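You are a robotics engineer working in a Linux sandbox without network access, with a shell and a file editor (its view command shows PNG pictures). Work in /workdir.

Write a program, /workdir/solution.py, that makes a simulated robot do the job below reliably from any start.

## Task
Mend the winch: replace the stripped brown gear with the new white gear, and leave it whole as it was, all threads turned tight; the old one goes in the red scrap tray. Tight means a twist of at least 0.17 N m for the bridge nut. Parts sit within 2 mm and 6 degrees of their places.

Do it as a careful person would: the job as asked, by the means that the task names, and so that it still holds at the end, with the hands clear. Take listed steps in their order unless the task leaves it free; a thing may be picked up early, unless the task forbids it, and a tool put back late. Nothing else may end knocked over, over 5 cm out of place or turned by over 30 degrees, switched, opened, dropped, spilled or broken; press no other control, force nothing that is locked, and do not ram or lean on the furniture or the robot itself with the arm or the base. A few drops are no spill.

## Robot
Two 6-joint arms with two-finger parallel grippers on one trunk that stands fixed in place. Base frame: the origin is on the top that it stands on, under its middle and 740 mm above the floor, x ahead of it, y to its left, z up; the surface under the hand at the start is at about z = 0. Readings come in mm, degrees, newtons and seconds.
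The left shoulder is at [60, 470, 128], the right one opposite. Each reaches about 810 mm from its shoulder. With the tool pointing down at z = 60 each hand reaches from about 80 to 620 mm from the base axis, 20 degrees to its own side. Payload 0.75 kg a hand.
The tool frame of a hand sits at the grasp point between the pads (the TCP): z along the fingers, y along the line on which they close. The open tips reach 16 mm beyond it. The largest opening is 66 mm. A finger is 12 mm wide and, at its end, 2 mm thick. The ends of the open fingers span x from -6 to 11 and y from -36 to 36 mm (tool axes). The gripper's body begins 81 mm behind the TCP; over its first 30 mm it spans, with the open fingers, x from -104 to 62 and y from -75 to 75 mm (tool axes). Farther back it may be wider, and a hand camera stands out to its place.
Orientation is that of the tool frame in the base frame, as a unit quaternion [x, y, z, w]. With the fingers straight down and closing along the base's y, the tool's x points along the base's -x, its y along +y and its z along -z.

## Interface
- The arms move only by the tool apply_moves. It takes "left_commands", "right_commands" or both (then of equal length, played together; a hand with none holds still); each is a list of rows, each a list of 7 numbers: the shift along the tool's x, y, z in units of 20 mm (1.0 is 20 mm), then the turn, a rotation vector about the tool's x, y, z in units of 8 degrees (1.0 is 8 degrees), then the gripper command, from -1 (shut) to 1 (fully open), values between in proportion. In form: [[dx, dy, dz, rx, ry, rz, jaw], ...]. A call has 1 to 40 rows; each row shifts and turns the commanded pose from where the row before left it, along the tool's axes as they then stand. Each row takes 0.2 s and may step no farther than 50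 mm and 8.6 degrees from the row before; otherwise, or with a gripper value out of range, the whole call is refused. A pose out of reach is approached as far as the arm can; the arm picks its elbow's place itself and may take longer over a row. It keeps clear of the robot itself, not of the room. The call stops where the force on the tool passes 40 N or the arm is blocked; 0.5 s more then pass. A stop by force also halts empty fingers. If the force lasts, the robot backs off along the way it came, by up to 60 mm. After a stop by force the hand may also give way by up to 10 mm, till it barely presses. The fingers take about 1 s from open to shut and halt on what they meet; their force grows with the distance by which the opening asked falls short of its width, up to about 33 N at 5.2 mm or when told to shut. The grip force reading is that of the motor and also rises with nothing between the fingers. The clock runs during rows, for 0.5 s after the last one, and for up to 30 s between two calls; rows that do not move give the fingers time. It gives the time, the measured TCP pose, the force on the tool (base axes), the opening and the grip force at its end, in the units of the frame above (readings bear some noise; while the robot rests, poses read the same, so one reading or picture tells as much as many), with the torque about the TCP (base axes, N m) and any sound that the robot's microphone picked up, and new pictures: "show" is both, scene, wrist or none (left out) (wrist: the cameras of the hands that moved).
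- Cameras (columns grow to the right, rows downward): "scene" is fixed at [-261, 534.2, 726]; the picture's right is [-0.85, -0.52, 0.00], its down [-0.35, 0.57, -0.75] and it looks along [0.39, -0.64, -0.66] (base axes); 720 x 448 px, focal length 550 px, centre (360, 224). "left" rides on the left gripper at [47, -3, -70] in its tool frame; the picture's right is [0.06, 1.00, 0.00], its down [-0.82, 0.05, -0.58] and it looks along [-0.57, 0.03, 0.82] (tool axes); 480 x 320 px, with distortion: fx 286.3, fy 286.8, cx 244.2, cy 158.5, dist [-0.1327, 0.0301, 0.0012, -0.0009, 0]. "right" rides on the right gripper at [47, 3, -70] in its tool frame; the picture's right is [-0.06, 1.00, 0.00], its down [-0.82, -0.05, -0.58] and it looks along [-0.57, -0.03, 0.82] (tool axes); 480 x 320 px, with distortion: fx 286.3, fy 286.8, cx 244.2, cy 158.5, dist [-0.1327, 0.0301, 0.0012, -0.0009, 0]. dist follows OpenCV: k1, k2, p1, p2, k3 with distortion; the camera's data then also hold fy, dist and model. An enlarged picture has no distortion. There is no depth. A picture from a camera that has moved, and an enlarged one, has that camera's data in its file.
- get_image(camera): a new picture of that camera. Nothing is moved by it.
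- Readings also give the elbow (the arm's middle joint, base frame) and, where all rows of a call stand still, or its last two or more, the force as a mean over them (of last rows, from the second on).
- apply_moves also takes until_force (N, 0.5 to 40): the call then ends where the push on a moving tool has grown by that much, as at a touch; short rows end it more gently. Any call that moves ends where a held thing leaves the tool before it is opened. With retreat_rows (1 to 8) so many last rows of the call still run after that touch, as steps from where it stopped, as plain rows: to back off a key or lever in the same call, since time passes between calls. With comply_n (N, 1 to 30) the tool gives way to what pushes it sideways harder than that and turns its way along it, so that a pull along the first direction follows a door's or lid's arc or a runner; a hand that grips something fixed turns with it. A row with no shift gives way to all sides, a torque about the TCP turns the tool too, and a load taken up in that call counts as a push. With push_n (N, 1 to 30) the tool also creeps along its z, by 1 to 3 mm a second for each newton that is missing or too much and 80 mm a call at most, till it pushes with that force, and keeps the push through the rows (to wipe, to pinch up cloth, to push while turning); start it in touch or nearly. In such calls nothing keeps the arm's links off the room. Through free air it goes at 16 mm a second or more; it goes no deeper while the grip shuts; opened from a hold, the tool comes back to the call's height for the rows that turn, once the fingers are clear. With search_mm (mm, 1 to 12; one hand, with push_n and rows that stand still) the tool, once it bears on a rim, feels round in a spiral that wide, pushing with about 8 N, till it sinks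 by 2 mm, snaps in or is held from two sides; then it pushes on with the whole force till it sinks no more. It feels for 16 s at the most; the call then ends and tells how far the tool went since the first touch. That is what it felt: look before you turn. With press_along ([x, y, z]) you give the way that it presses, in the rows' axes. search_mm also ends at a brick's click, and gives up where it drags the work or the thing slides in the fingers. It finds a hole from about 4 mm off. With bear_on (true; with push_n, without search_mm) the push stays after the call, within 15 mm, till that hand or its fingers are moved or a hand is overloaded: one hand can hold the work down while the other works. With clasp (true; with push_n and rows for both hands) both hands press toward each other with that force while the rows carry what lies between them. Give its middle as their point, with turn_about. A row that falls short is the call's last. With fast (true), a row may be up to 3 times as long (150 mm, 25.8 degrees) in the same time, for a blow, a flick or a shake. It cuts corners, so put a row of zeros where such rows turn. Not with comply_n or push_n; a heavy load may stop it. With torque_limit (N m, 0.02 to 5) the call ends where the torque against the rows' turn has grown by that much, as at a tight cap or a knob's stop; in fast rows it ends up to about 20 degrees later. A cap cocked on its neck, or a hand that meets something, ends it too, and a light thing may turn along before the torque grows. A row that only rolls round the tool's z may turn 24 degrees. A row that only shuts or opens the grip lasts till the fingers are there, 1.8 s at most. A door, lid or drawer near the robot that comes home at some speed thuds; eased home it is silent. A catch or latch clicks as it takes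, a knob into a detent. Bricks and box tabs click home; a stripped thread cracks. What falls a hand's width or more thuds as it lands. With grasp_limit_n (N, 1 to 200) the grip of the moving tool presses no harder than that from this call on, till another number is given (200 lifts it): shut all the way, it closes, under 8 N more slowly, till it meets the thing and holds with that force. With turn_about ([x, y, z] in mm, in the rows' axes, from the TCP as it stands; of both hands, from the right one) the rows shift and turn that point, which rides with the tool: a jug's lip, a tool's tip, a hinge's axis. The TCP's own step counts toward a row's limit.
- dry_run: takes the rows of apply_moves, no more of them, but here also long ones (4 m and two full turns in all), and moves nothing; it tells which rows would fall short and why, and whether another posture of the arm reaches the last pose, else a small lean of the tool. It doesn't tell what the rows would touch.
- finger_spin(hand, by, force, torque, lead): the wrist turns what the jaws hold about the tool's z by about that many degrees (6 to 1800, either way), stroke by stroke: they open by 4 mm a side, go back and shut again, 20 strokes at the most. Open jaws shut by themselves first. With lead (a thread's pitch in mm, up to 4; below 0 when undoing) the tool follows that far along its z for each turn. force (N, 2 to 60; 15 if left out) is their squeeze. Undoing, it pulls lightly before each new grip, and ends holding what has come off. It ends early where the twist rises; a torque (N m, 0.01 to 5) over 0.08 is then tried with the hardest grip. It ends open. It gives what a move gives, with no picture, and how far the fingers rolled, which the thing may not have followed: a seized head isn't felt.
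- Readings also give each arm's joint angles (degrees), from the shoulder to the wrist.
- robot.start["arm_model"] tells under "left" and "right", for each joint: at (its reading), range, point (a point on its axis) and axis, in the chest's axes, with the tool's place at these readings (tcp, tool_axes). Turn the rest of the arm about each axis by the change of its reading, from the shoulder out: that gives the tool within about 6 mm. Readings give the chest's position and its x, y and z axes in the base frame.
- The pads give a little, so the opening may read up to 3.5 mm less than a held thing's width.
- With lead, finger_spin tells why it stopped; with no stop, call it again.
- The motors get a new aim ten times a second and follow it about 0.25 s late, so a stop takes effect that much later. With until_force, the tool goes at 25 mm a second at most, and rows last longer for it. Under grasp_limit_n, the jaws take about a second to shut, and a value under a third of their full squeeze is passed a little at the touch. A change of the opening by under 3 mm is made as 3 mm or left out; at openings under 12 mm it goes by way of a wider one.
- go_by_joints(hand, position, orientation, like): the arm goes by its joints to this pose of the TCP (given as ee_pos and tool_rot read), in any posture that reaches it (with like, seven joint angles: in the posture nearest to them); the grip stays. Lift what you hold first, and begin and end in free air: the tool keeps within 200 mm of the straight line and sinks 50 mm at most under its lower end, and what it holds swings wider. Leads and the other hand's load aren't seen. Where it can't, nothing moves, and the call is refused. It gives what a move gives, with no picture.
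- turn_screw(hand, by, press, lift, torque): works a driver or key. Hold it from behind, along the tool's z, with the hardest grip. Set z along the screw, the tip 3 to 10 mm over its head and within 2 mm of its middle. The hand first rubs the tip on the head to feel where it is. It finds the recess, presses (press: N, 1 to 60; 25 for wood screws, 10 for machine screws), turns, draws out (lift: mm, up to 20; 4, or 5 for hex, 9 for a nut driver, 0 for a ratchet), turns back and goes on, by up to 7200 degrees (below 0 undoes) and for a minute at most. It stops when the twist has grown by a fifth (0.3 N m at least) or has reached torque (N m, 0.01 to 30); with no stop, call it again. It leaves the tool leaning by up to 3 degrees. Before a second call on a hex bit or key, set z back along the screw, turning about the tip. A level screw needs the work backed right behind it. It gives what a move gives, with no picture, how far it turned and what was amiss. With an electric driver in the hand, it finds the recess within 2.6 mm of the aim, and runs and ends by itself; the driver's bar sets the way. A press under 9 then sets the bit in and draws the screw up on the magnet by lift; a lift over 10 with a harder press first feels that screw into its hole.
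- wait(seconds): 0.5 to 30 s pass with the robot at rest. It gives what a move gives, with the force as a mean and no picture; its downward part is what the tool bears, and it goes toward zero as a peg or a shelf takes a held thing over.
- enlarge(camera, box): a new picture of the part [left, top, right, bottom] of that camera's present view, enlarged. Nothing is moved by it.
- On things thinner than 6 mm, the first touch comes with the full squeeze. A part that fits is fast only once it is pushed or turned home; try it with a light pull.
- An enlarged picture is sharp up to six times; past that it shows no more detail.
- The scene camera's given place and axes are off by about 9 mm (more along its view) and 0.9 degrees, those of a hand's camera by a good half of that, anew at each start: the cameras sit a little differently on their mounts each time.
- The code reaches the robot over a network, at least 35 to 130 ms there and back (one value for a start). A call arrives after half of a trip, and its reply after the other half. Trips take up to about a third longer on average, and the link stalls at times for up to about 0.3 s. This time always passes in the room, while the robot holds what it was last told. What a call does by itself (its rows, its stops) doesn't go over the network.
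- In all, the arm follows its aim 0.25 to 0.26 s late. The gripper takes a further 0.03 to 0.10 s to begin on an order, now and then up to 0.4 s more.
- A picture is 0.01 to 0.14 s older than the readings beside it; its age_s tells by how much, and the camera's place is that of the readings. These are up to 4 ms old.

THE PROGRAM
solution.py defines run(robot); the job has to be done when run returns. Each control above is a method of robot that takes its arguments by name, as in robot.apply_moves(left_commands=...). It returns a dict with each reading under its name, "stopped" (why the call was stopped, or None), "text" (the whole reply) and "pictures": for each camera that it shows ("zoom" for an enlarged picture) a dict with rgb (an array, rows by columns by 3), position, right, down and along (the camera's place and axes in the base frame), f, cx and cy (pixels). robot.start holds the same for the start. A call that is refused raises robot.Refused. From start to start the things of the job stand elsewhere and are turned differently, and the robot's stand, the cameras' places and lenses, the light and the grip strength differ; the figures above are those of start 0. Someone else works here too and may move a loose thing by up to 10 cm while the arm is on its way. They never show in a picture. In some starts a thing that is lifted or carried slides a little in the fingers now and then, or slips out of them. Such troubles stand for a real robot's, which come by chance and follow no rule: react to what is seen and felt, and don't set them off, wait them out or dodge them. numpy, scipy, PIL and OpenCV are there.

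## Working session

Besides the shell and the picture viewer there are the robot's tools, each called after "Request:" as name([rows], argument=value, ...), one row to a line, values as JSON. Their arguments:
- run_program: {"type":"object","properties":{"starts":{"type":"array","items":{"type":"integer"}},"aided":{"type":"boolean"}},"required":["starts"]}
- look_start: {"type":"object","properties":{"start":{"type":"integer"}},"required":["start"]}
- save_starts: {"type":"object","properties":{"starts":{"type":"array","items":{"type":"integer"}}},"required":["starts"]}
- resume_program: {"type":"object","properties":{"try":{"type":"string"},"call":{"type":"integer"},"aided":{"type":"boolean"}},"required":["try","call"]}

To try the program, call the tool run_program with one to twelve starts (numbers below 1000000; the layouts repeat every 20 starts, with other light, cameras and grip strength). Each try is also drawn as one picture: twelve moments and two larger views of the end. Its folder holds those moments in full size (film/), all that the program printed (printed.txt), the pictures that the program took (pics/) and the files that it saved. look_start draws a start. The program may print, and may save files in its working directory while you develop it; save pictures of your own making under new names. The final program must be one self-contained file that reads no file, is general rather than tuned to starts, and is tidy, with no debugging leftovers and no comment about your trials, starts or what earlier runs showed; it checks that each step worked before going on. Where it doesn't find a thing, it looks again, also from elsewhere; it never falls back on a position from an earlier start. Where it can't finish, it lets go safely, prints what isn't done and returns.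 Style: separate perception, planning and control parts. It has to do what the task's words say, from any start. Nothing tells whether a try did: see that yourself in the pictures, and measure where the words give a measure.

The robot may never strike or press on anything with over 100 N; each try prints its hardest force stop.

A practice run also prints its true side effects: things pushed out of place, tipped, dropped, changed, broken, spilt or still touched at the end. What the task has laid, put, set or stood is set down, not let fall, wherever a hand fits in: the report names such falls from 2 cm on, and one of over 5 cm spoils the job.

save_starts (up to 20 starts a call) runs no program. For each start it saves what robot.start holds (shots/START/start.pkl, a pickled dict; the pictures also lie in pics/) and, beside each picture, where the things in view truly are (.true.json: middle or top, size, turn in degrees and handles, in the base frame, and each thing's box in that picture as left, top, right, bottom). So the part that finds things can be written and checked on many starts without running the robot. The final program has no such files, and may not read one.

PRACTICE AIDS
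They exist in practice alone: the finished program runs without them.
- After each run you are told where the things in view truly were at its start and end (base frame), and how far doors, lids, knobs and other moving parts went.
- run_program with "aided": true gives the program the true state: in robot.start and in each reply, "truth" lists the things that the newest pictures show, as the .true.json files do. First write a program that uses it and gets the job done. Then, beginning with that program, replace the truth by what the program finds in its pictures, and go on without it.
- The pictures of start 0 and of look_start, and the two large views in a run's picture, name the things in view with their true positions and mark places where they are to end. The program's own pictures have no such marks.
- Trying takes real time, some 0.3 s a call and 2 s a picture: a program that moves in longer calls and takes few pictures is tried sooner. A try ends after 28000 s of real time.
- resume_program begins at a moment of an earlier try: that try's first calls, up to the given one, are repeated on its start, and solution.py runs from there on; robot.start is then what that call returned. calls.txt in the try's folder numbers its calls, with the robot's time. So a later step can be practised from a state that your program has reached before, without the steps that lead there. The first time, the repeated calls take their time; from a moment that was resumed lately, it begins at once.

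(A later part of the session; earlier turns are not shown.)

View /workdir/pics/m0.png

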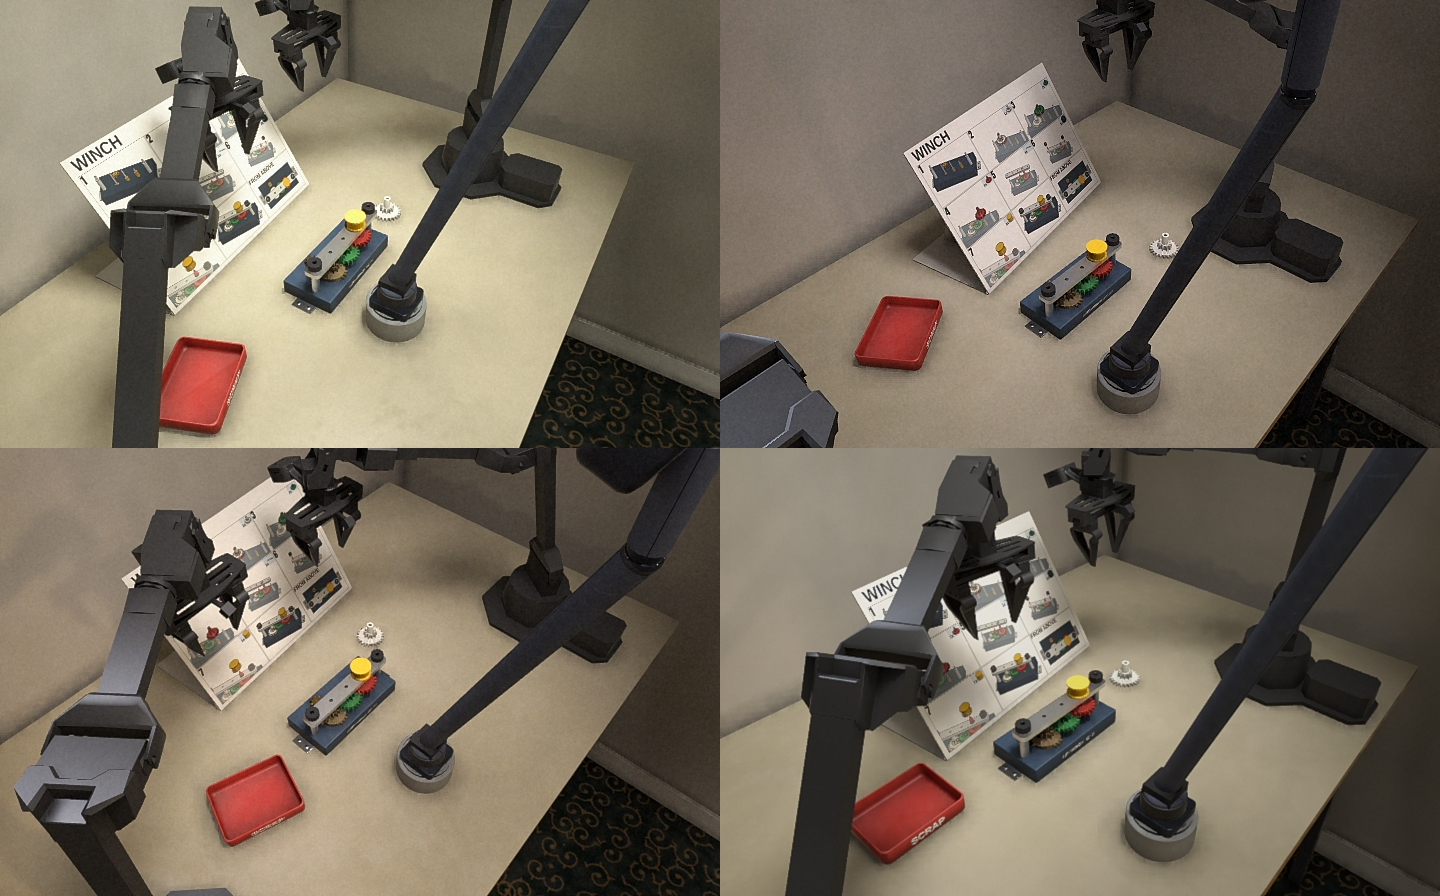

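View /workdir/pics/m1.png

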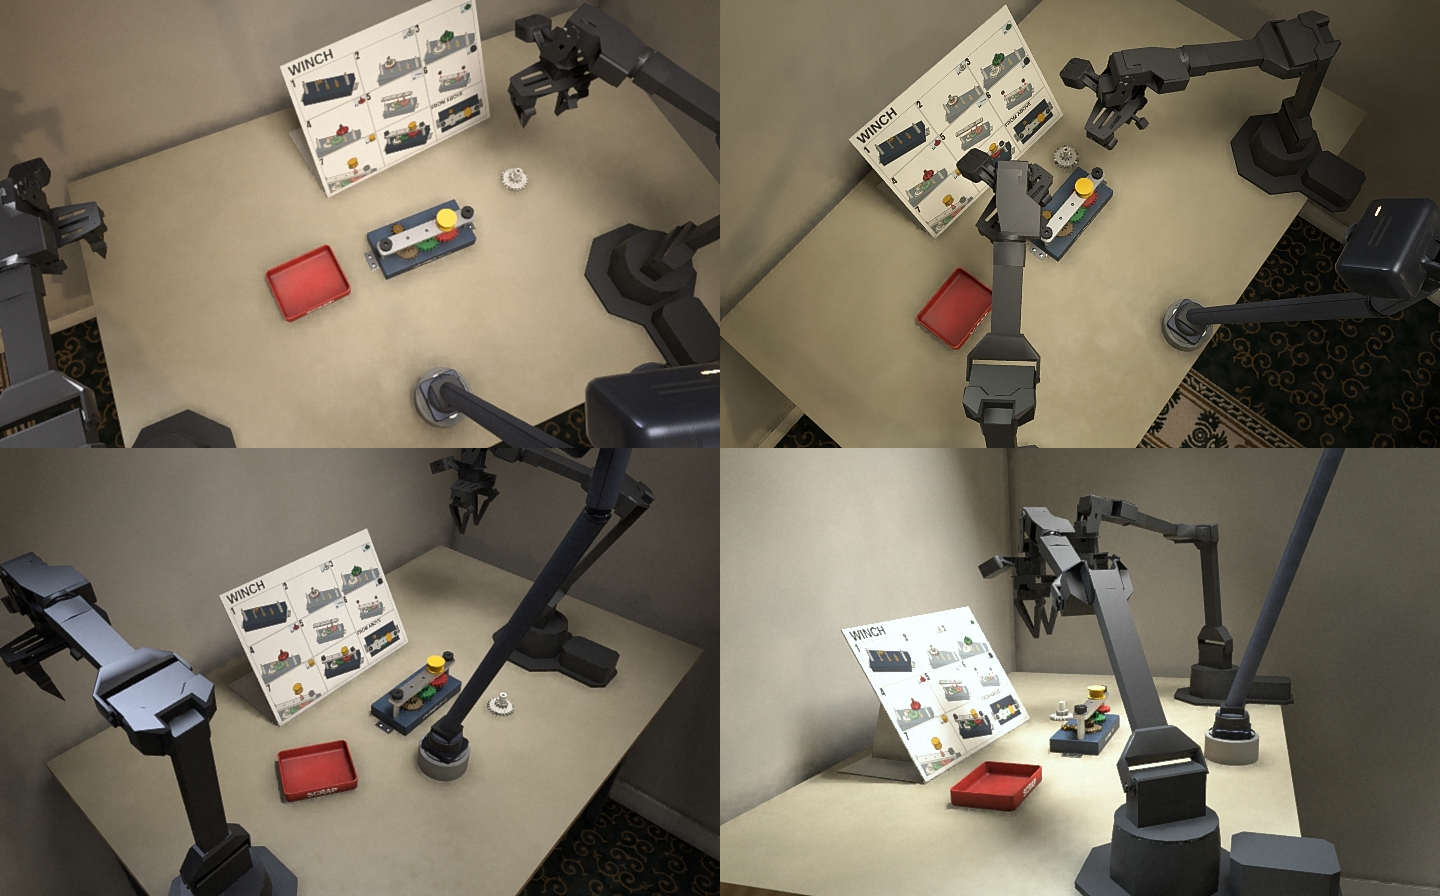

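View /workdir/pics/m2.png

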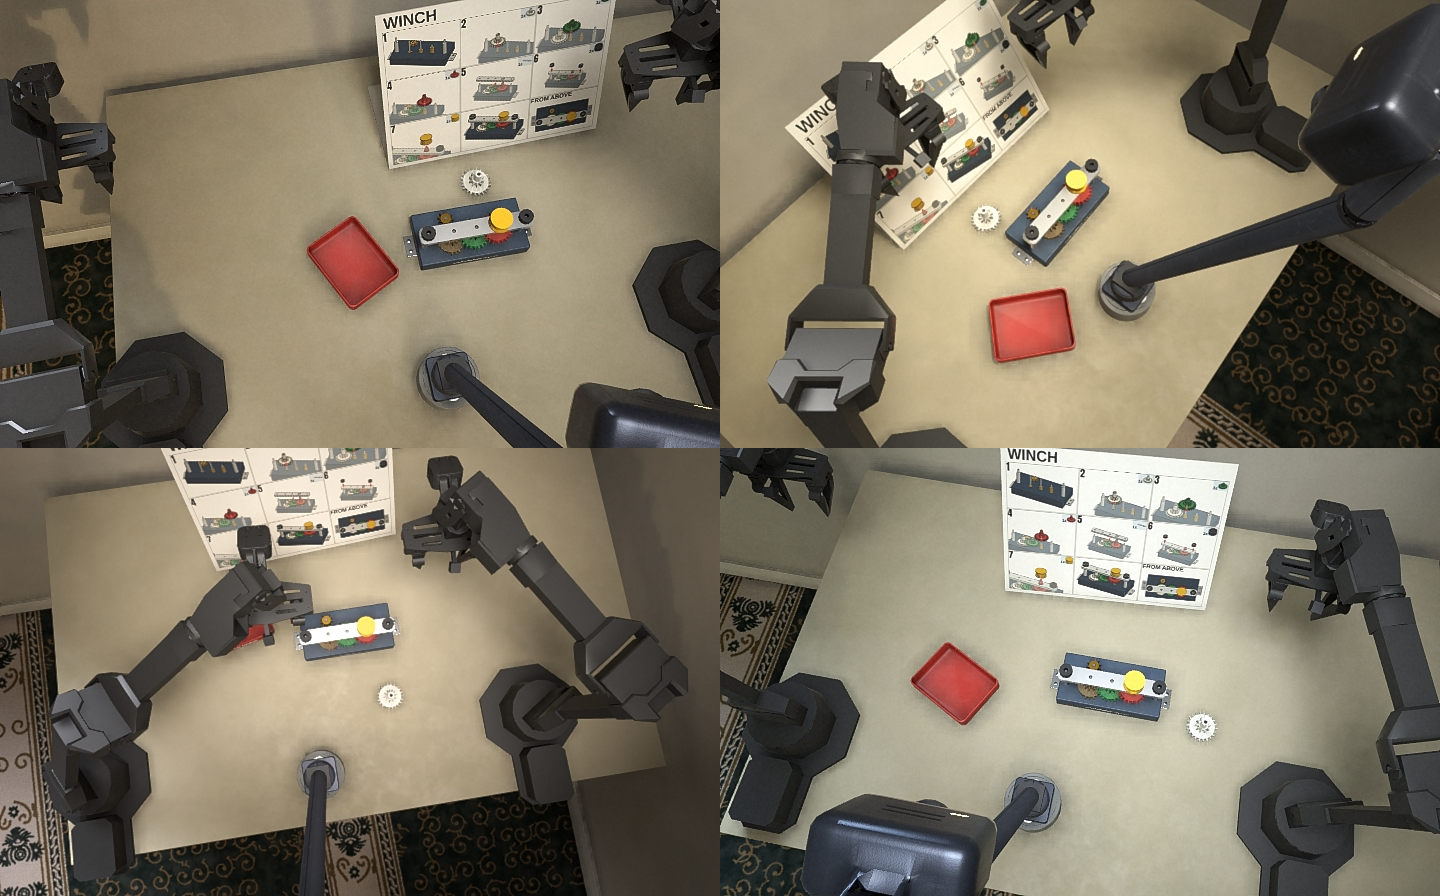

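View /workdir/pics/m3.png

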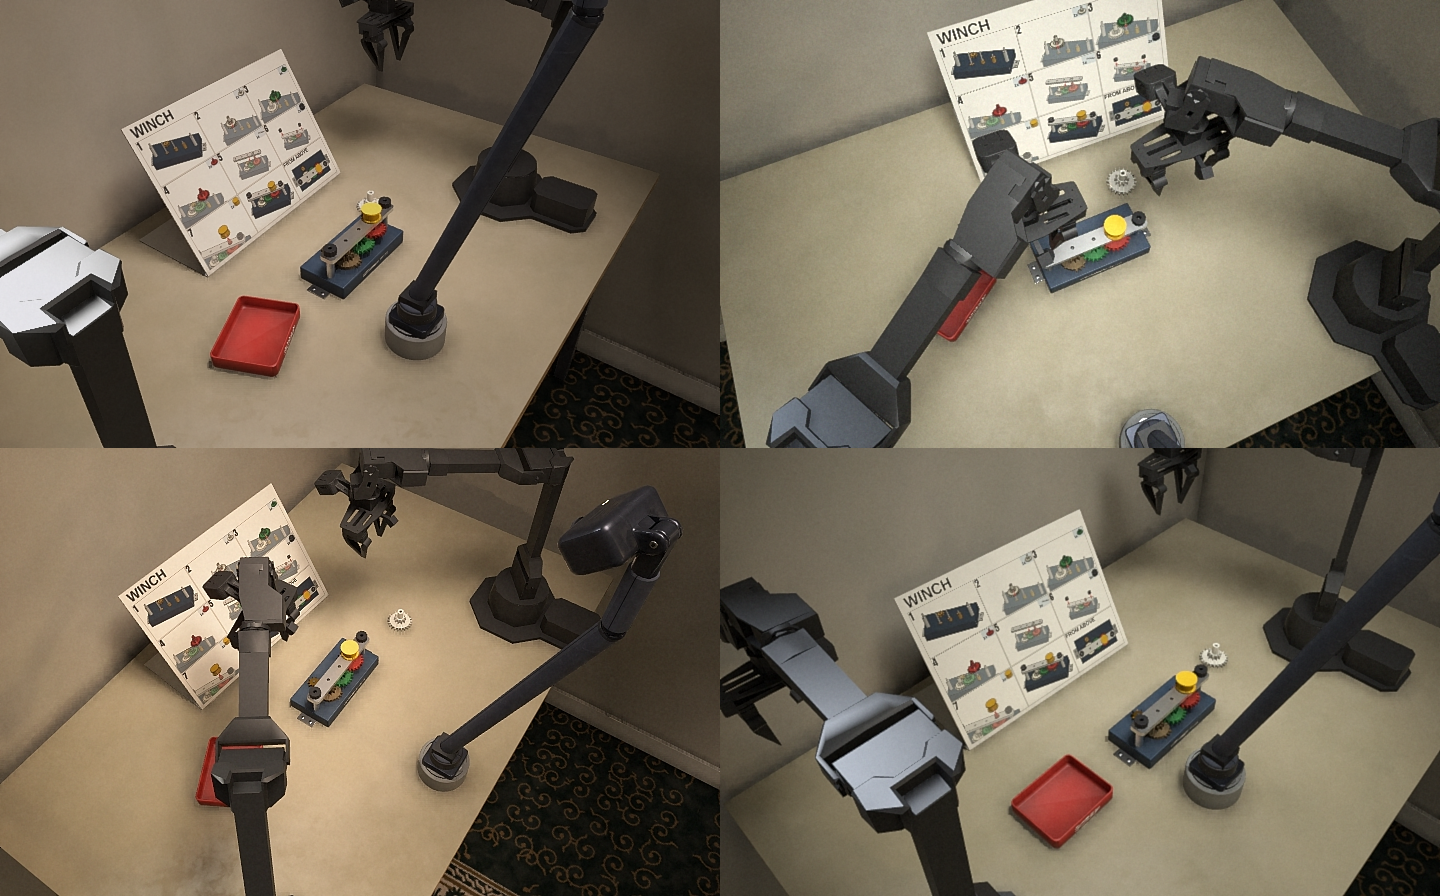

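View /workdir/pics/m4.png

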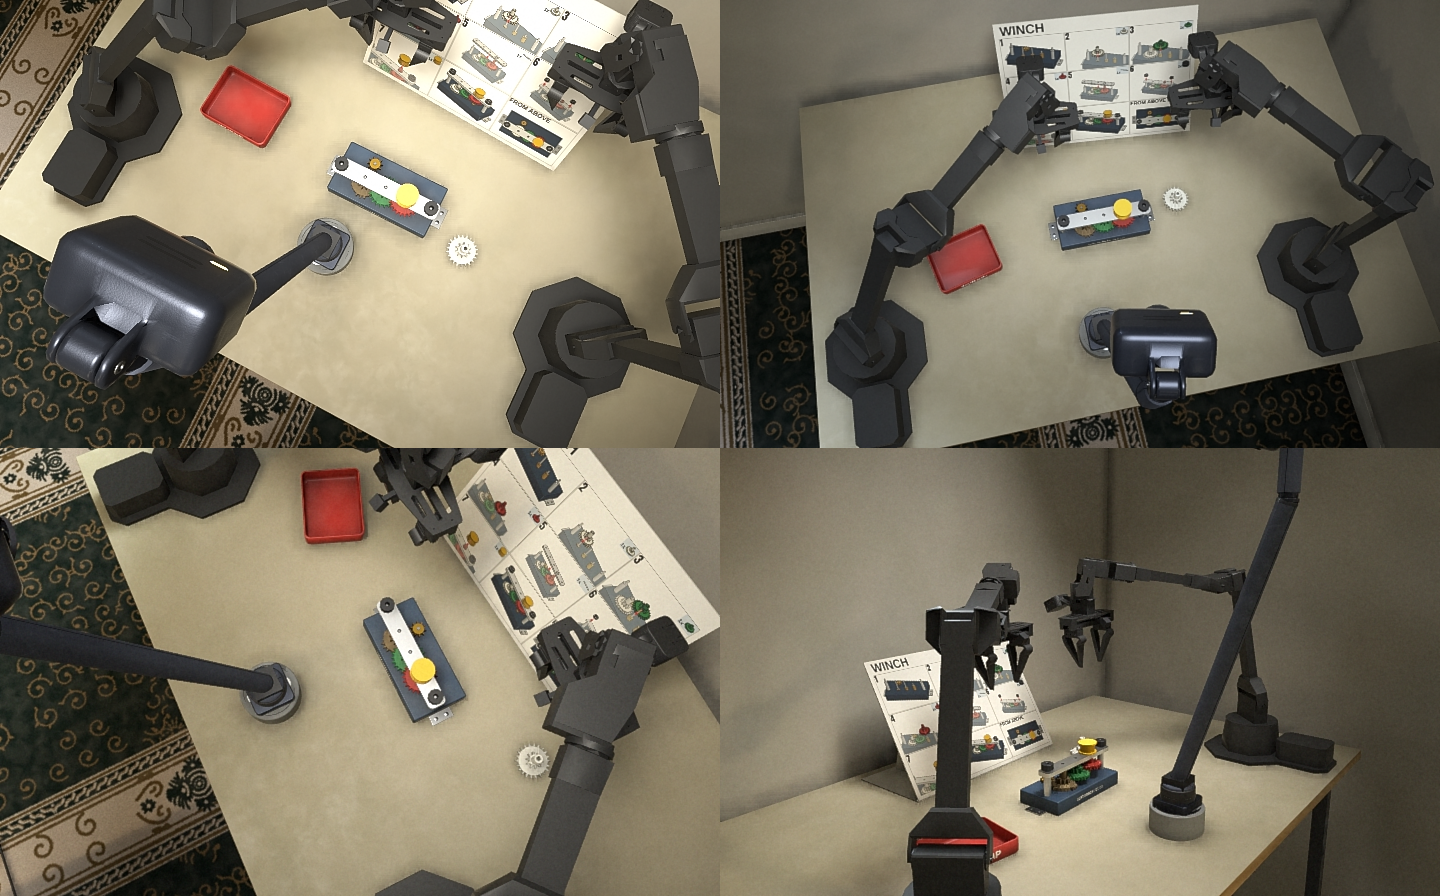

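```bash
cd /workdir; cat > solution.py <<'EOF'
import numpy as np, cv2
def run(robot):
    t=robot.start['truth']
    print(t)
    th=t['things'] if isinstance(t,dict) else t
    for x in th:
        if x['name']=='leaflet':
            l,tp,r,b=x['box']
            w=(r-l)/3;h=(b-tp)/3
            z=robot.enlarge(camera='scene',box=[l,tp,r,b])
            print(z['text'], {k:(v if k!='rgb' else v.shape) for k,v in z['pictures']['zoom'].items()})
            for i in range(2):
                for j in range(2):
                    robot.enlarge(camera='scene',box=[int(l+i*w*1.3),int(tp+j*h*1.3),int(l+i*w*1.3+1.7*w),int(tp+j*h*1.3+1.7*h)])
        if x['name'] in('bearing bridge','white gear'):
            l,tp,r,b=x['box']
            z=robot.enlarge(camera='scene',box=[l-25,tp-25,r+25,b+35])
            print(z['text'], {k:(v if k!='rgb' else v.shape) for k,v in z['pictures']['zoom'].items()})
EOF
```

```text
(no output)
```

Request:
run_program(starts=[11,19], aided=true)

```text
start 11: the program crashed; ended at 0 s after 0 calls; force stops 0; side effects: none; picture: runs/003_start11/film.png
truly, at the start (base frame, mm): white gear middle [203.0, -284.0, 20.0], turned -102.0 degrees; green gear middle [235.0, -100.0, 56.0], turned -90.0 degrees; red gear middle [235.0, -140.0, 72.0], turned -90.0 degrees; bearing bridge middle [235.0, -100.0, 76.0], turned -90.0 degrees; winch drum middle [235.0, -140.0, 92.0], turned -90.0 degrees; bridge nut middle [235.0, -14.0, 87.0], turned -90.0 degrees; bridge nut middle [235.0, -186.0, 87.0], turned -90.0 degrees; stripped brown gear middle [235.0, -60.0, 51.0], turned -90.0 degrees; scrap tray top [196.0, 200.0, 4.0], turned -117.0 degrees; leaflet middle [533.0, -46.0, 133.0], turned -85.0 degrees; red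 scrap tray middle [196.0, 200.0, 14.0], turned -117.0 degrees
truly, at the end (base frame, mm): white gear middle [203.0, -284.0, 20.0], turned -102.0 degrees; green gear middle [235.0, -100.0, 56.0], turned -90.0 degrees; red gear middle [235.0, -140.0, 72.0], turned -90.0 degrees; bearing bridge middle [235.0, -100.0, 76.0], turned -90.0 degrees; winch drum middle [235.0, -140.0, 92.0], turned -90.0 degrees; bridge nut middle [235.0, -14.0, 87.0], turned -90.0 degrees; bridge nut middle [235.0, -186.0, 87.0], turned -90.0 degrees; stripped brown gear middle [235.0, -60.0, 51.0], turned -90.0 degrees; scrap tray top [196.0, 200.0, 4.0], turned -117.0 degrees; leaflet middle [533.0, -46.0, 133.0], turned -85.0 degrees; red scrap tray middle [196.0, 200.0, 14.0], turned -117.0 degrees
[{'name': 'white gear', 'centre': [203.0, -284.0, 20.0], 'size': [59.0, 59.0, 40.0], 'yaw': -102.0, 'tilt': 0, 'foot_top_z': [0.0, 40.0]}, {'name': 'green gear', 'centre': [235.0, -100.0, 56.0], 'size': [59.0, 59.0, 30.0], 'yaw': -90.0, 'tilt': 0, 'foot_top_z': [41.0, 71.0]}, {'name': 'red gear', 'centre': [235.0, -140.0, 72.0], 'size': [59.0, 59.0, 42.0], 'yaw': -90.0, 'tilt': 0, 'foot_top_z': [51.0, 93.0]}, {'name': 'bearing bridge', 'centre': [235.0, -100.0, 76.0], 'size': [200.0, 30.0, 8.0], 'yaw': -90.0, 'tilt': 0, 'foot_top_z': [72.0, 80.0]}, {'name': 'winch drum', 'centre': [235.0, -140.0, 92.0], 'size': [38.0, 38.0, 22.0], 'yaw': -90.0, 'tilt': 0, 'foot_top_z': [81.0, 103.0]}, {'name': 'bridge nut', 'centre': [235.0, -14.0, 87.0], 'size': [25.0, 25.0, 15.0], 'yaw': -90.0, 'tilt': 0, 'foot_top_z': [80.0, 95.0]}, {'name': 'bridge nut', 'centre': [235.0, -186.0, 87.0], 'size': [25.0, 25.0, 15.0], 'yaw': -90.0, 'tilt': 0, 'foot_top_z': [80.0, 95.0]}, {'name': 'stripped brown gear', 'centre':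 [235.0, -60.0, 51.0], 'size': [59.0, 59.0, 40.0], 'yaw': -90.0, 'tilt': 0, 'foot_top_z': [31.0, 71.0]}, {'name': 'scrap tray', 'top': [196.0, 200.0, 4.0], 'size': [134.0, 104.0], 'yaw': -117.0}, {'name': 'leaflet', 'centre': [533.0, -46.0, 133.0], 'size': [420.0, 193.0, 265.0], 'yaw': -85.0, 'tilt': 0, 'foot_top_z': [0.0, 265.0]}, {'name': 'red scrap tray', 'centre': [196.0, 200.0, 14.0], 'size': [140.0, 110.0, 28.0], 'yaw': -117.0, 'tilt': 0, 'foot_top_z': [0.0, 28.0]}]
Traceback (most recent call last):
  File "solution.py", line 16, in run
    l,tp,r,b=x['box']
             ~^^^^^^^
KeyError: 'box'

start 19: the program crashed; ended at 0 s after 0 calls; force stops 0; side effects: none; picture: runs/003_start19/film.png
truly, at the start (base frame, mm): white gear middle [371.0, -199.0, 20.0], turned 101.0 degrees; green gear middle [235.0, 0.0, 56.0], turned -90.0 degrees; red gear middle [235.0, -40.0, 72.0], turned -90.0 degrees; bearing bridge middle [235.0, 0.0, 76.0], turned -90.0 degrees; winch drum middle [235.0, -40.0, 92.0], turned -90.0 degrees; bridge nut middle [235.0, 86.0, 87.0], turned -90.0 degrees; bridge nut middle [235.0, -86.0, 87.0], turned -90.0 degrees; stripped brown gear middle [235.0, 40.0, 51.0], turned -90.0 degrees; leaflet middle [554.0, 16.0, 133.0], turned -89.0 degrees; red scrap tray middle [227.0, 298.0, 14.0], turned -99.0 degrees
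truly, at the end (base frame, mm): white gear middle [371.0, -199.0, 20.0], turned 101.0 degrees; green gear middle [235.0, 0.0, 56.0], turned -90.0 degrees; red gear middle [235.0, -40.0, 72.0], turned -90.0 degrees; bearing bridge middle [235.0, 0.0, 76.0], turned -90.0 degrees; winch drum middle [235.0, -40.0, 92.0], turned -90.0 degrees; bridge nut middle [235.0, 86.0, 87.0], turned -90.0 degrees; bridge nut middle [235.0, -86.0, 87.0], turned -90.0 degrees; stripped brown gear middle [235.0, 40.0, 51.0], turned -90.0 degrees; leaflet middle [554.0, 16.0, 133.0], turned -89.0 degrees; red scrap tray middle [227.0, 298.0, 14.0], turned -99.0 degrees
[{'name': 'white gear', 'centre': [371.0, -199.0, 20.0], 'size': [59.0, 59.0, 40.0], 'yaw': 101.0, 'tilt': 0, 'foot_top_z': [0.0, 40.0]}, {'name': 'green gear', 'centre': [235.0, 0.0, 56.0], 'size': [59.0, 59.0, 30.0], 'yaw': -90.0, 'tilt': 0, 'foot_top_z': [41.0, 71.0]}, {'name': 'red gear', 'centre': [235.0, -40.0, 72.0], 'size': [59.0, 59.0, 42.0], 'yaw': -90.0, 'tilt': 0, 'foot_top_z': [51.0, 93.0]}, {'name': 'bearing bridge', 'centre': [235.0, 0.0, 76.0], 'size': [200.0, 30.0, 8.0], 'yaw': -90.0, 'tilt': 0, 'foot_top_z': [72.0, 80.0]}, {'name': 'winch drum', 'centre': [235.0, -40.0, 92.0], 'size': [38.0, 38.0, 22.0], 'yaw': -90.0, 'tilt': 0, 'foot_top_z': [81.0, 103.0]}, {'name': 'bridge nut', 'centre': [235.0, 86.0, 87.0], 'size': [25.0, 25.0, 15.0], 'yaw': -90.0, 'tilt': 0, 'foot_top_z': [80.0, 95.0]}, {'name': 'bridge nut', 'centre': [235.0, -86.0, 87.0], 'size': [25.0, 25.0, 15.0], 'yaw': -90.0, 'tilt': 0, 'foot_top_z': [80.0, 95.0]}, {'name': 'stripped brown gear', 'centre': [235.0, 40.0, 51.0], 'size': [59.0, 59.0, 40.0], 'yaw': -90.0, 'tilt': 0, 'foot_top_z': [31.0, 71.0]}, {'name': 'leaflet', 'centre': [554.0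, 16.0, 133.0], 'size': [420.0, 193.0, 265.0], 'yaw': -89.0, 'tilt': 0, 'foot_top_z': [0.0, 265.0]}, {'name': 'red scrap tray', 'centre': [227.0, 298.0, 14.0], 'size': [140.0, 110.0, 28.0], 'yaw': -99.0, 'tilt': 0, 'foot_top_z': [0.0, 28.0]}]
Traceback (most recent call last):
  File "solution.py", line 16, in run
    l,tp,r,b=x['box']
             ~^^^^^^^
KeyError: 'box'
```

```bash
cd /workdir; cat > solution.py <<'EOF'
import numpy as np, cv2
def proj(c,p):
    d=np.array(p)-c['position']
    z=d@c['along']
    return np.array([c['cx']+c['f']*(d@c['right'])/z,c['cy']+c['f']*(d@c['down'])/z]),z
def run(robot):
    th=robot.start['truth']
    c=robot.start['pictures']['scene']
    for x in th:
        if x['name']=='leaflet':
            u,z=proj(c,x['centre'])
            s=c['f']/z*230
            l,tp,r,b=u[0]-s,max(0,u[1]-s*.75),u[0]+s,u[1]+s*.75
            w=(r-l)/3;h=(b-tp)/3
            z=robot.enlarge(camera='scene',box=[int(l),int(tp),int(r),int(b)])
            print(z['text'], {k:(v if k!='rgb' else v.shape) for k,v in z['pictures']['zoom'].items()})
            for i in range(2):
                for j in range(2):
                    robot.enlarge(camera='scene',box=[int(l+i*w*1.3),int(tp+j*h*1.3),int(l+i*w*1.3+1.7*w),int(tp+j*h*1.3+1.7*h)])
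        if x['name'] in('bearing bridge','white gear'):
            u,z=proj(c,x['centre'])
            s=c['f']/z*140
            z=robot.enlarge(camera='scene',box=[int(u[0]-s),int(u[1]-s*.6),int(u[0]+s),int(u[1]+s*.8)])
            print(z['text'], {k:(v if k!='rgb' else v.shape) for k,v in z['pictures']['zoom'].items()})
EOF
```

```text
(no output)
```

Request:
run_program(starts=[11,19], aided=true)

```text
start 11: the program ran to its end; ended at 1 s after 7 calls; force stops 0; side effects: none; picture: runs/004_start11/film.png
truly, at the start (base frame, mm): white gear middle [203.0, -284.0, 20.0], turned -102.0 degrees; green gear middle [235.0, -100.0, 56.0], turned -90.0 degrees; red gear middle [235.0, -140.0, 72.0], turned -90.0 degrees; bearing bridge middle [235.0, -100.0, 76.0], turned -90.0 degrees; winch drum middle [235.0, -140.0, 92.0], turned -90.0 degrees; bridge nut middle [235.0, -14.0, 87.0], turned -90.0 degrees; bridge nut middle [235.0, -186.0, 87.0], turned -90.0 degrees; stripped brown gear middle [235.0, -60.0, 51.0], turned -90.0 degrees; scrap tray top [196.0, 200.0, 4.0], turned -117.0 degrees; leaflet middle [533.0, -46.0, 133.0], turned -85.0 degrees; red scrap tray middle [196.0, 200.0, 14.0], turned -117.0 degrees
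truly, at the end (base frame, mm): white gear middle [203.0, -284.0, 20.0], turned -102.0 degrees; green gear middle [235.0, -100.0, 56.0], turned -90.0 degrees; red gear middle [235.0, -140.0, 72.0], turned -90.0 degrees; bearing bridge middle [235.0, -100.0, 76.0], turned -90.0 degrees; winch drum middle [235.0, -140.0, 92.0], turned -90.0 degrees; bridge nut middle [235.0, -14.0, 87.0], turned -90.0 degrees; bridge nut middle [235.0, -186.0, 87.0], turned -90.0 degrees; stripped brown gear middle [235.0, -60.0, 51.0], turned -90.0 degrees; scrap tray top [196.0, 200.0, 4.0], turned -117.0 degrees; leaflet middle [533.0, -46.0, 133.0], turned -85.0 degrees; red scrap tray middle [196.0, 200.0, 14.0], turned -117.0 degrees
4.31 times; it has an f, cx and cy of its own {'position': array([-123.6, -108.3, 1029.5]), 'right': array([ 0.1911, -0.9816,  0.    ]), 'down': array([-0.9155, -0.1782, -0.3606]), 'along': array([ 0.354 ,  0.0689, -0.9327]), 'f': 2394.9, 'cx': -176.3, 'cy': -25.8, 'age_s': 0.079, 'rgb': (448, 720, 3)}
4.19 times; it has an f, cx and cy of its own {'position': array([-123.6, -108.3, 1029.5]), 'right': array([ 0.1911, -0.9816,  0.    ]), 'down': array([-0.9155, -0.1782, -0.3606]), 'along': array([ 0.354 ,  0.0689, -0.9327]), 'f': 2327.8, 'cx': 223.9, 'cy': 163.3, 'age_s': 0.112, 'rgb': (448, 720, 3)}
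2.75 times; it has an f, cx and cy of its own {'position': array([-123.6, -108.3, 1029.5]), 'right': array([ 0.1911, -0.9816,  0.    ]), 'down': array([-0.9155, -0.1782, -0.3606]), 'along': array([ 0.354 ,  0.0689, -0.9327]), 'f': 1528.0, 'cx': 269.3, 'cy': 615.7, 'age_s': 0.068, 'rgb': (448, 720, 3)}

start 19: the program ran to its end; ended at 1 s after 7 calls; force stops 0; side effects: none; picture: runs/004_start19/film.png
truly, at the start (base frame, mm): white gear middle [371.0, -199.0, 20.0], turned 101.0 degrees; green gear middle [235.0, 0.0, 56.0], turned -90.0 degrees; red gear middle [235.0, -40.0, 72.0], turned -90.0 degrees; bearing bridge middle [235.0, 0.0, 76.0], turned -90.0 degrees; winch drum middle [235.0, -40.0, 92.0], turned -90.0 degrees; bridge nut middle [235.0, 86.0, 87.0], turned -90.0 degrees; bridge nut middle [235.0, -86.0, 87.0], turned -90.0 degrees; stripped brown gear middle [235.0, 40.0, 51.0], turned -90.0 degrees; leaflet middle [554.0, 16.0, 133.0], turned -89.0 degrees; red scrap tray middle [227.0, 298.0, 14.0], turned -99.0 degrees
truly, at the end (base frame, mm): white gear middle [371.0, -199.0, 20.0], turned 101.0 degrees; green gear middle [235.0, 0.0, 56.0], turned -90.0 degrees; red gear middle [235.0, -40.0, 72.0], turned -90.0 degrees; bearing bridge middle [235.0, 0.0, 76.0], turned -90.0 degrees; winch drum middle [235.0, -40.0, 92.0], turned -90.0 degrees; bridge nut middle [235.0, 86.0, 87.0], turned -90.0 degrees; bridge nut middle [235.0, -86.0, 87.0], turned -90.0 degrees; stripped brown gear middle [235.0, 40.0, 51.0], turned -90.0 degrees; leaflet middle [554.0, 16.0, 133.0], turned -89.0 degrees; red scrap tray middle [227.0, 298.0, 14.0], turned -99.0 degrees
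5.60 times; it has an f, cx and cy of its own {'position': array([-509.1,  936. ,  532.6]), 'right': array([-0.7853, -0.6191,  0.    ]), 'down': array([-0.1554,  0.1972, -0.968 ]), 'along': array([ 0.5993, -0.7602, -0.2511]), 'f': 3446.4, 'cx': 337.6, 'cy': -112.0, 'age_s': 0.136, 'rgb': (448, 720, 3)}
4.72 times; it has an f, cx and cy of its own {'position': array([-509.1,  936. ,  532.6]), 'right': array([-0.7853, -0.6191,  0.    ]), 'down': array([-0.1554,  0.1972, -0.968 ]), 'along': array([ 0.5993, -0.7602, -0.2511]), 'f': 2902.3, 'cx': 374.1, 'cy': -127.3, 'age_s': 0.109, 'rgb': (448, 720, 3)}
3.03 times; it has an f, cx and cy of its own {'position': array([-509.1,  936. ,  532.6]), 'right': array([-0.7853, -0.6191,  0.    ]), 'down': array([-0.1554,  0.1972, -0.968 ]), 'along': array([ 0.5993, -0.7602, -0.2511]), 'f': 1862.9, 'cx': 706.6, 'cy': 172.5, 'age_s': 0.109, 'rgb': (448, 720, 3)}
```

```bash
cd /workdir; ls -R runs/004_start11; cat runs/004_start11/calls.txt; python3 -c "
import cv2,glob,numpy as np
f=sorted(glob.glob('runs/004_start11/pics/*zoom.png'));g=sorted(glob.glob('runs/004_start19/pics/*zoom.png'))
I=[cv2.imread(x) for x in f];J=[cv2.imread(x) for x in g]
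cv2.imwrite('pics/a.png',np.vstack([np.hstack([I[3],I[5]]),np.hstack([I[4],I[6]])]))
cv2.imwrite('pics/b.png',np.vstack([np.hstack([I[0],I[1]]),np.hstack([J[0],J[1]])]))
"
```

```text
runs/004_start11:
calls.txt
film
film.png
pics
printed.txt
solution.py

runs/004_start11/film:
00_0s.png
01_0s.png
02_0s.png
03_0s.png
04_0s.png
05_0s.png
06_1s.png
07_1s.png
08_1s.png
09_1s.png
10_1s.png
11_1s.png

runs/004_start11/pics:
000_left.json
000_left.png
000_right.json
000_right.png
000_scene.json
000_scene.png
001_zoom.json
001_zoom.png
002_zoom.json
002_zoom.png
003_zoom.json
003_zoom.png
004_zoom.json
004_zoom.png
005_zoom.json
005_zoom.png
006_zoom.json
006_zoom.png
007_zoom.json
007_zoom.png
1 0.1 s enlarge
2 0.2 s enlarge
3 0.3 s enlarge
4 0.3 s enlarge
5 0.4 s enlarge
6 0.5 s enlarge
7 0.6 s enlarge
```

View /workdir/pics/a.png

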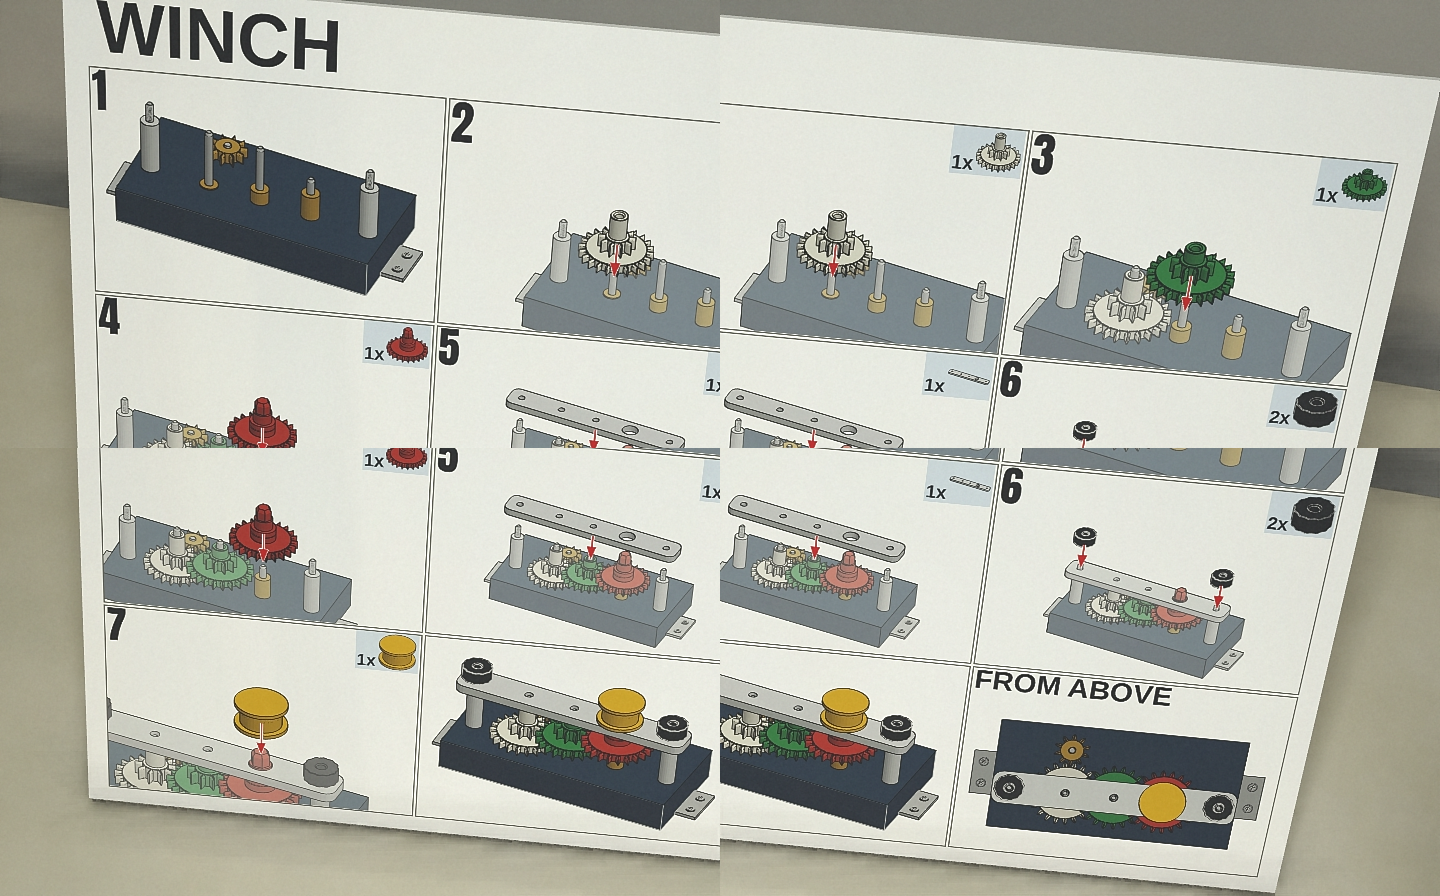

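View /workdir/pics/b.png

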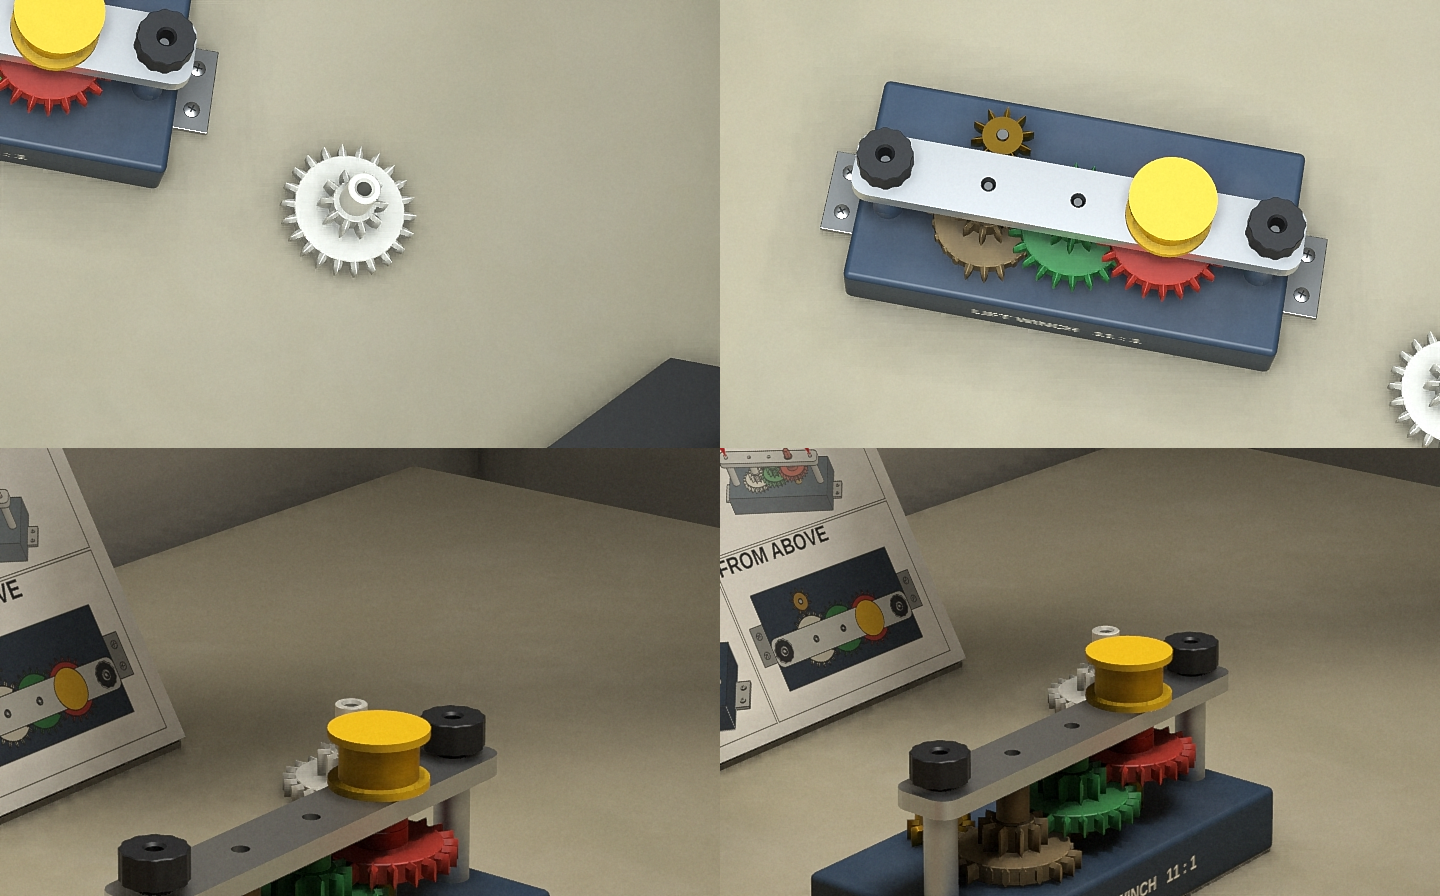

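```bash
mkdir -p /workdir/dev; cd /workdir; cat > dev/base0.py <<'EOF'
import numpy as np, cv2, pickle, time
from scipy.spatial.transform import Rotation as Rot
np.set_printoptions(precision=2,suppress=True,linewidth=200)
def down(yaw):
    return Rot.from_euler('z',yaw,degrees=True).as_matrix()@np.diag([-1.,1,-1])
class A:
    def __init__(s,robot,side):
        s.r=robot;s.side=side;s.take(robot.start);s.cp=s.p.copy();s.cR=s.R.copy();s.jaw=1.
    def take(s,d):
        s.d=d;s.p=np.array(d[s.side+'_ee_pos']);s.R=Rot.from_quat(d[s.side+'_tool_rot']).as_matrix()
    def rows(s,p,R,step=20,astep=6,hold=0):
        dp=np.array(p)-s.cp;rv=Rot.from_matrix(s.cR.T@R).as_rotvec()
        n=max(1,int(np.ceil(max(np.linalg.norm(dp)/step,np.degrees(np.linalg.norm(rv))/astep))))
        rows=[];c=s.cR.copy()
        for i in range(n):
            rows.append([*(c.T@dp/n/20),*(np.degrees(rv)/n/8),s.jaw]);c=c@Rot.from_rotvec(rv/n).as_matrix()
        rows+=[[0,0,0,0,0,0,s.jaw]]*hold
        return [[float(x) for x in r] for r in rows]
    def go(s,p,R=None,step=20,hold=0,tag='',**k):
        R=s.cR if R is None else R
        d=s.r.apply_moves(**{s.side+'_commands':s.rows(p,R,step,hold=hold)},**k)
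        s.cp=np.array(p,float);s.cR=R;s.take(d);s.rep(tag);return d
    def rep(s,tag=''):
        d=s.d
        print(tag,'t',d['time_s'],'cmd',s.cp,'p',s.p,'err',s.p-s.cp,'rerr',np.degrees(Rot.from_matrix(s.R@s.cR.T).as_rotvec()),'F',d[s.side+'_force'],'M',d[s.side+'_moment'],'w',d[s.side+'_gripper_width'],d[s.side+'_grip_force'],d['stopped'] or '')
EOF
cat dev/base0.py > solution.py; cat >> solution.py <<'EOF'
def run(robot):
    T={x['name']:x for x in robot.start['truth']}
    c=np.array(T['bearing bridge']['centre'])
    a=A(robot,'right')
    t0=time.time()
    for i in range(3): d=a.go(a.cp,tag='zero')
    print(d['text']); print(d.keys())
    d=a.go([c[0],c[1]-40,220],down(0),tag='above',show='both')
    print(d['text'])
    for i in range(3): a.go(a.cp,tag='zero')
    a.take(robot.wait(seconds=2));a.rep('wait')
    for ax in range(3):
        e=np.eye(3)[ax]
        for i in range(8): a.go(a.cp+e,tag=f'+{ax}')
        for i in range(12): a.go(a.cp-e,tag=f'-{ax}')
        for i in range(4): a.go(a.cp+e,tag=f'+{ax}')
    print('real',time.time()-t0)
    d=a.go([c[0],c[1]-40,170],down(0),tag='low',show='wrist')
    z=robot.enlarge(camera='right',box=[0,0,480,320]);print(z['text'],{k:(v if k!='rgb' else v.shape) for k,v in z['pictures']['zoom'].items()})
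    z=robot.enlarge(camera='right',box=[120,0,360,160]);print(z['text'],{k:(v if k!='rgb' else v.shape) for k,v in z['pictures']['zoom'].items()})
    d=a.go([c[0],c[1]-40,170],down(90),tag='turn',show='both')
    d=a.go([c[0],c[1]-40,130],down(90),tag='low',show='both')
    a.jaw=0;d=a.go(a.cp,hold=5,show='wrist')
    a.jaw=-1;d=a.go(a.cp,hold=5,show='wrist')
    print('real',time.time()-t0)
EOF
```

```text
(no output)
```

Request:
run_program(starts=[11], aided=true)

```text
start 11: the program ran to its end; ended at 78 s after 87 calls; force stops 0; side effects: none; picture: runs/005_start11/film.png
truly, at the start (base frame, mm): white gear middle [203.0, -284.0, 20.0], turned -102.0 degrees; green gear middle [235.0, -100.0, 56.0], turned -90.0 degrees; red gear middle [235.0, -140.0, 72.0], turned -90.0 degrees; bearing bridge middle [235.0, -100.0, 76.0], turned -90.0 degrees; winch drum middle [235.0, -140.0, 92.0], turned -90.0 degrees; bridge nut middle [235.0, -14.0, 87.0], turned -90.0 degrees; bridge nut middle [235.0, -186.0, 87.0], turned -90.0 degrees; stripped brown gear middle [235.0, -60.0, 51.0], turned -90.0 degrees; scrap tray top [196.0, 200.0, 4.0], turned -117.0 degrees; leaflet middle [533.0, -46.0, 133.0], turned -85.0 degrees; red scrap tray middle [196.0, 200.0, 14.0], turned -117.0 degrees
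truly, at the end (base frame, mm): white gear middle [203.0, -284.0, 20.0], turned -102.0 degrees; green gear middle [235.0, -100.0, 56.0], turned -90.0 degrees; red gear middle [235.0, -140.0, 72.0], turned -90.0 degrees; bearing bridge middle [235.0, -100.0, 76.0], turned -90.0 degrees; winch drum middle [235.0, -140.0, 92.0], turned -90.0 degrees; bridge nut middle [235.0, -14.0, 87.0], turned -90.0 degrees; bridge nut middle [235.0, -186.0, 87.0], turned -90.0 degrees; stripped brown gear middle [235.0, -60.0, 51.0], turned -90.0 degrees; scrap tray top [196.0, 200.0, 4.0], turned -117.0 degrees; leaflet middle [533.0, -46.0, 133.0], turned -85.0 degrees; red scrap tray middle [196.0, 200.0, 14.0], turned -117.0 degrees
0.08, 0.02] w 66.0 0.1 
-2 t 62.6 cmd [ 235. -140.  218.] p [ 236.2 -139.1  219. ] err [1.2 0.9 1. ] rerr [ 0.   -0.69  0.23] F [1.3, 2.6, 3.8] M [-0.05, 0.06, 0.02] w 66.0 0.1 
-2 t 63.4 cmd [ 235. -140.  217.] p [ 236.3 -139.   218.6] err [1.3 1.  1.6] rerr [ 0.   -0.69  0.23] F [1.7, 2.4, 3.0] M [-0.1, 0.02, 0.07] w 66.0 0.1 
-2 t 64.2 cmd [ 235. -140.  216.] p [ 236.3 -139.2  217.6] err [1.3 0.8 1.6] rerr [-0.11 -0.69  0.23] F [1.3, 2.2, 4.4] M [-0.06, 0.08, -0.02] w 66.0 0.1 
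+2 t 65.0 cmd [ 235. -140.  217.] p [ 236.3 -139.3  217.5] err [1.3 0.7 0.5] rerr [-0.11 -0.57  0.23] F [1.4, 1.5, 2.7] M [0.04, 0.03, 0.0] w 66.0 0.0 
+2 t 65.8 cmd [ 235. -140.  218.] p [ 235.9 -139.8  217.1] err [ 0.9  0.2 -0.9] rerr [-0.34 -0.46  0.23] F [-1.0, -1.0, 0.6] M [0.09, -0.04, -0.01] w 66.0 0.1 
+2 t 66.6 cmd [ 235. -140.  219.] p [ 235.6 -140.3  217. ] err [ 0.6 -0.3 -2. ] rerr [-0.46 -0.46  0.23] F [0.2, 1.2, -0.4] M [0.11, -0.05, 0.03] w 66.0 0.1 
+2 t 67.3 cmd [ 235. -140.  220.] p [ 235.6 -140.3  217. ] err [ 0.6 -0.3 -3. ] rerr [-0.46 -0.34  0.23] F [-0.1, 0.2, 0.0] M [0.11, 0.01, -0.01] w 66.0 0.1 
real 38.48972177505493
low t 68.5 cmd [ 235. -140.  170.] p [ 235.6 -139.2  172.9] err [0.6 0.8 2.9] rerr [ 0.11 -0.69  0.46] F [1.7, 1.2, 4.0] M [-0.07, 0.04, 0.06] w 66.0 0.1 
0.88 times; it has an f, cx and cy of its own {'position': array([ 188. , -137.2,  242.4]), 'right': array([0.05, 1.  , 0.  ]), 'down': array([ 0.81, -0.04,  0.59]), 'along': array([ 0.58, -0.03, -0.81]), 'f': 250.8, 'cx': 243.7, 'cy': 159.1, 'age_s': 0.049, 'rgb': (320, 480, 3)}
1.87 times; it has an f, cx and cy of its own {'position': array([ 188. , -137.2,  242.3]), 'right': array([0.05, 1.  , 0.  ]), 'down': array([ 0.81, -0.05,  0.59]), 'along': array([ 0.58, -0.03, -0.81]), 'f': 535.0, 'cx': 248.1, 'cy': 317.1, 'age_s': 0.029, 'rgb': (320, 480, 3)}
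turn t 72.3 cmd [ 235. -140.  170.] p [ 236.5 -140.1  170.6] err [ 1.5 -0.1  0.6] rerr [-0.32 -0.81 -0.65] F [-0.2, -0.3, 2.3] M [0.06, 0.04, -0.1] w 66.0 0.1 
low t 73.3 cmd [ 235. -140.  130.] p [ 236.2 -139.2  133.2] err [1.2 0.8 3.2] rerr [-0.   -0.97 -0.16] F [0.7, 1.9, 4.4] M [-0.05, 0.09, -0.05] w 66.0 0.2 
 t 75.5 cmd [ 235. -140.  130.] p [ 235.5 -139.6  131.7] err [0.5 0.4 1.7] rerr [-0.   -0.65 -0.16] F [0.1, 2.4, 3.3] M [-0.11, -0.04, -0.07] w 33.0 0.0 
 t 77.7 cmd [ 235. -140.  130.] p [ 235.6 -139.8  130.4] err [0.6 0.2 0.4] rerr [-0.   -0.81 -0.08] F [2.2, 3.1, 2.9] M [-0.06, 0.09, -0.04] w 0.0 26.1 
real 46.61112570762634
```

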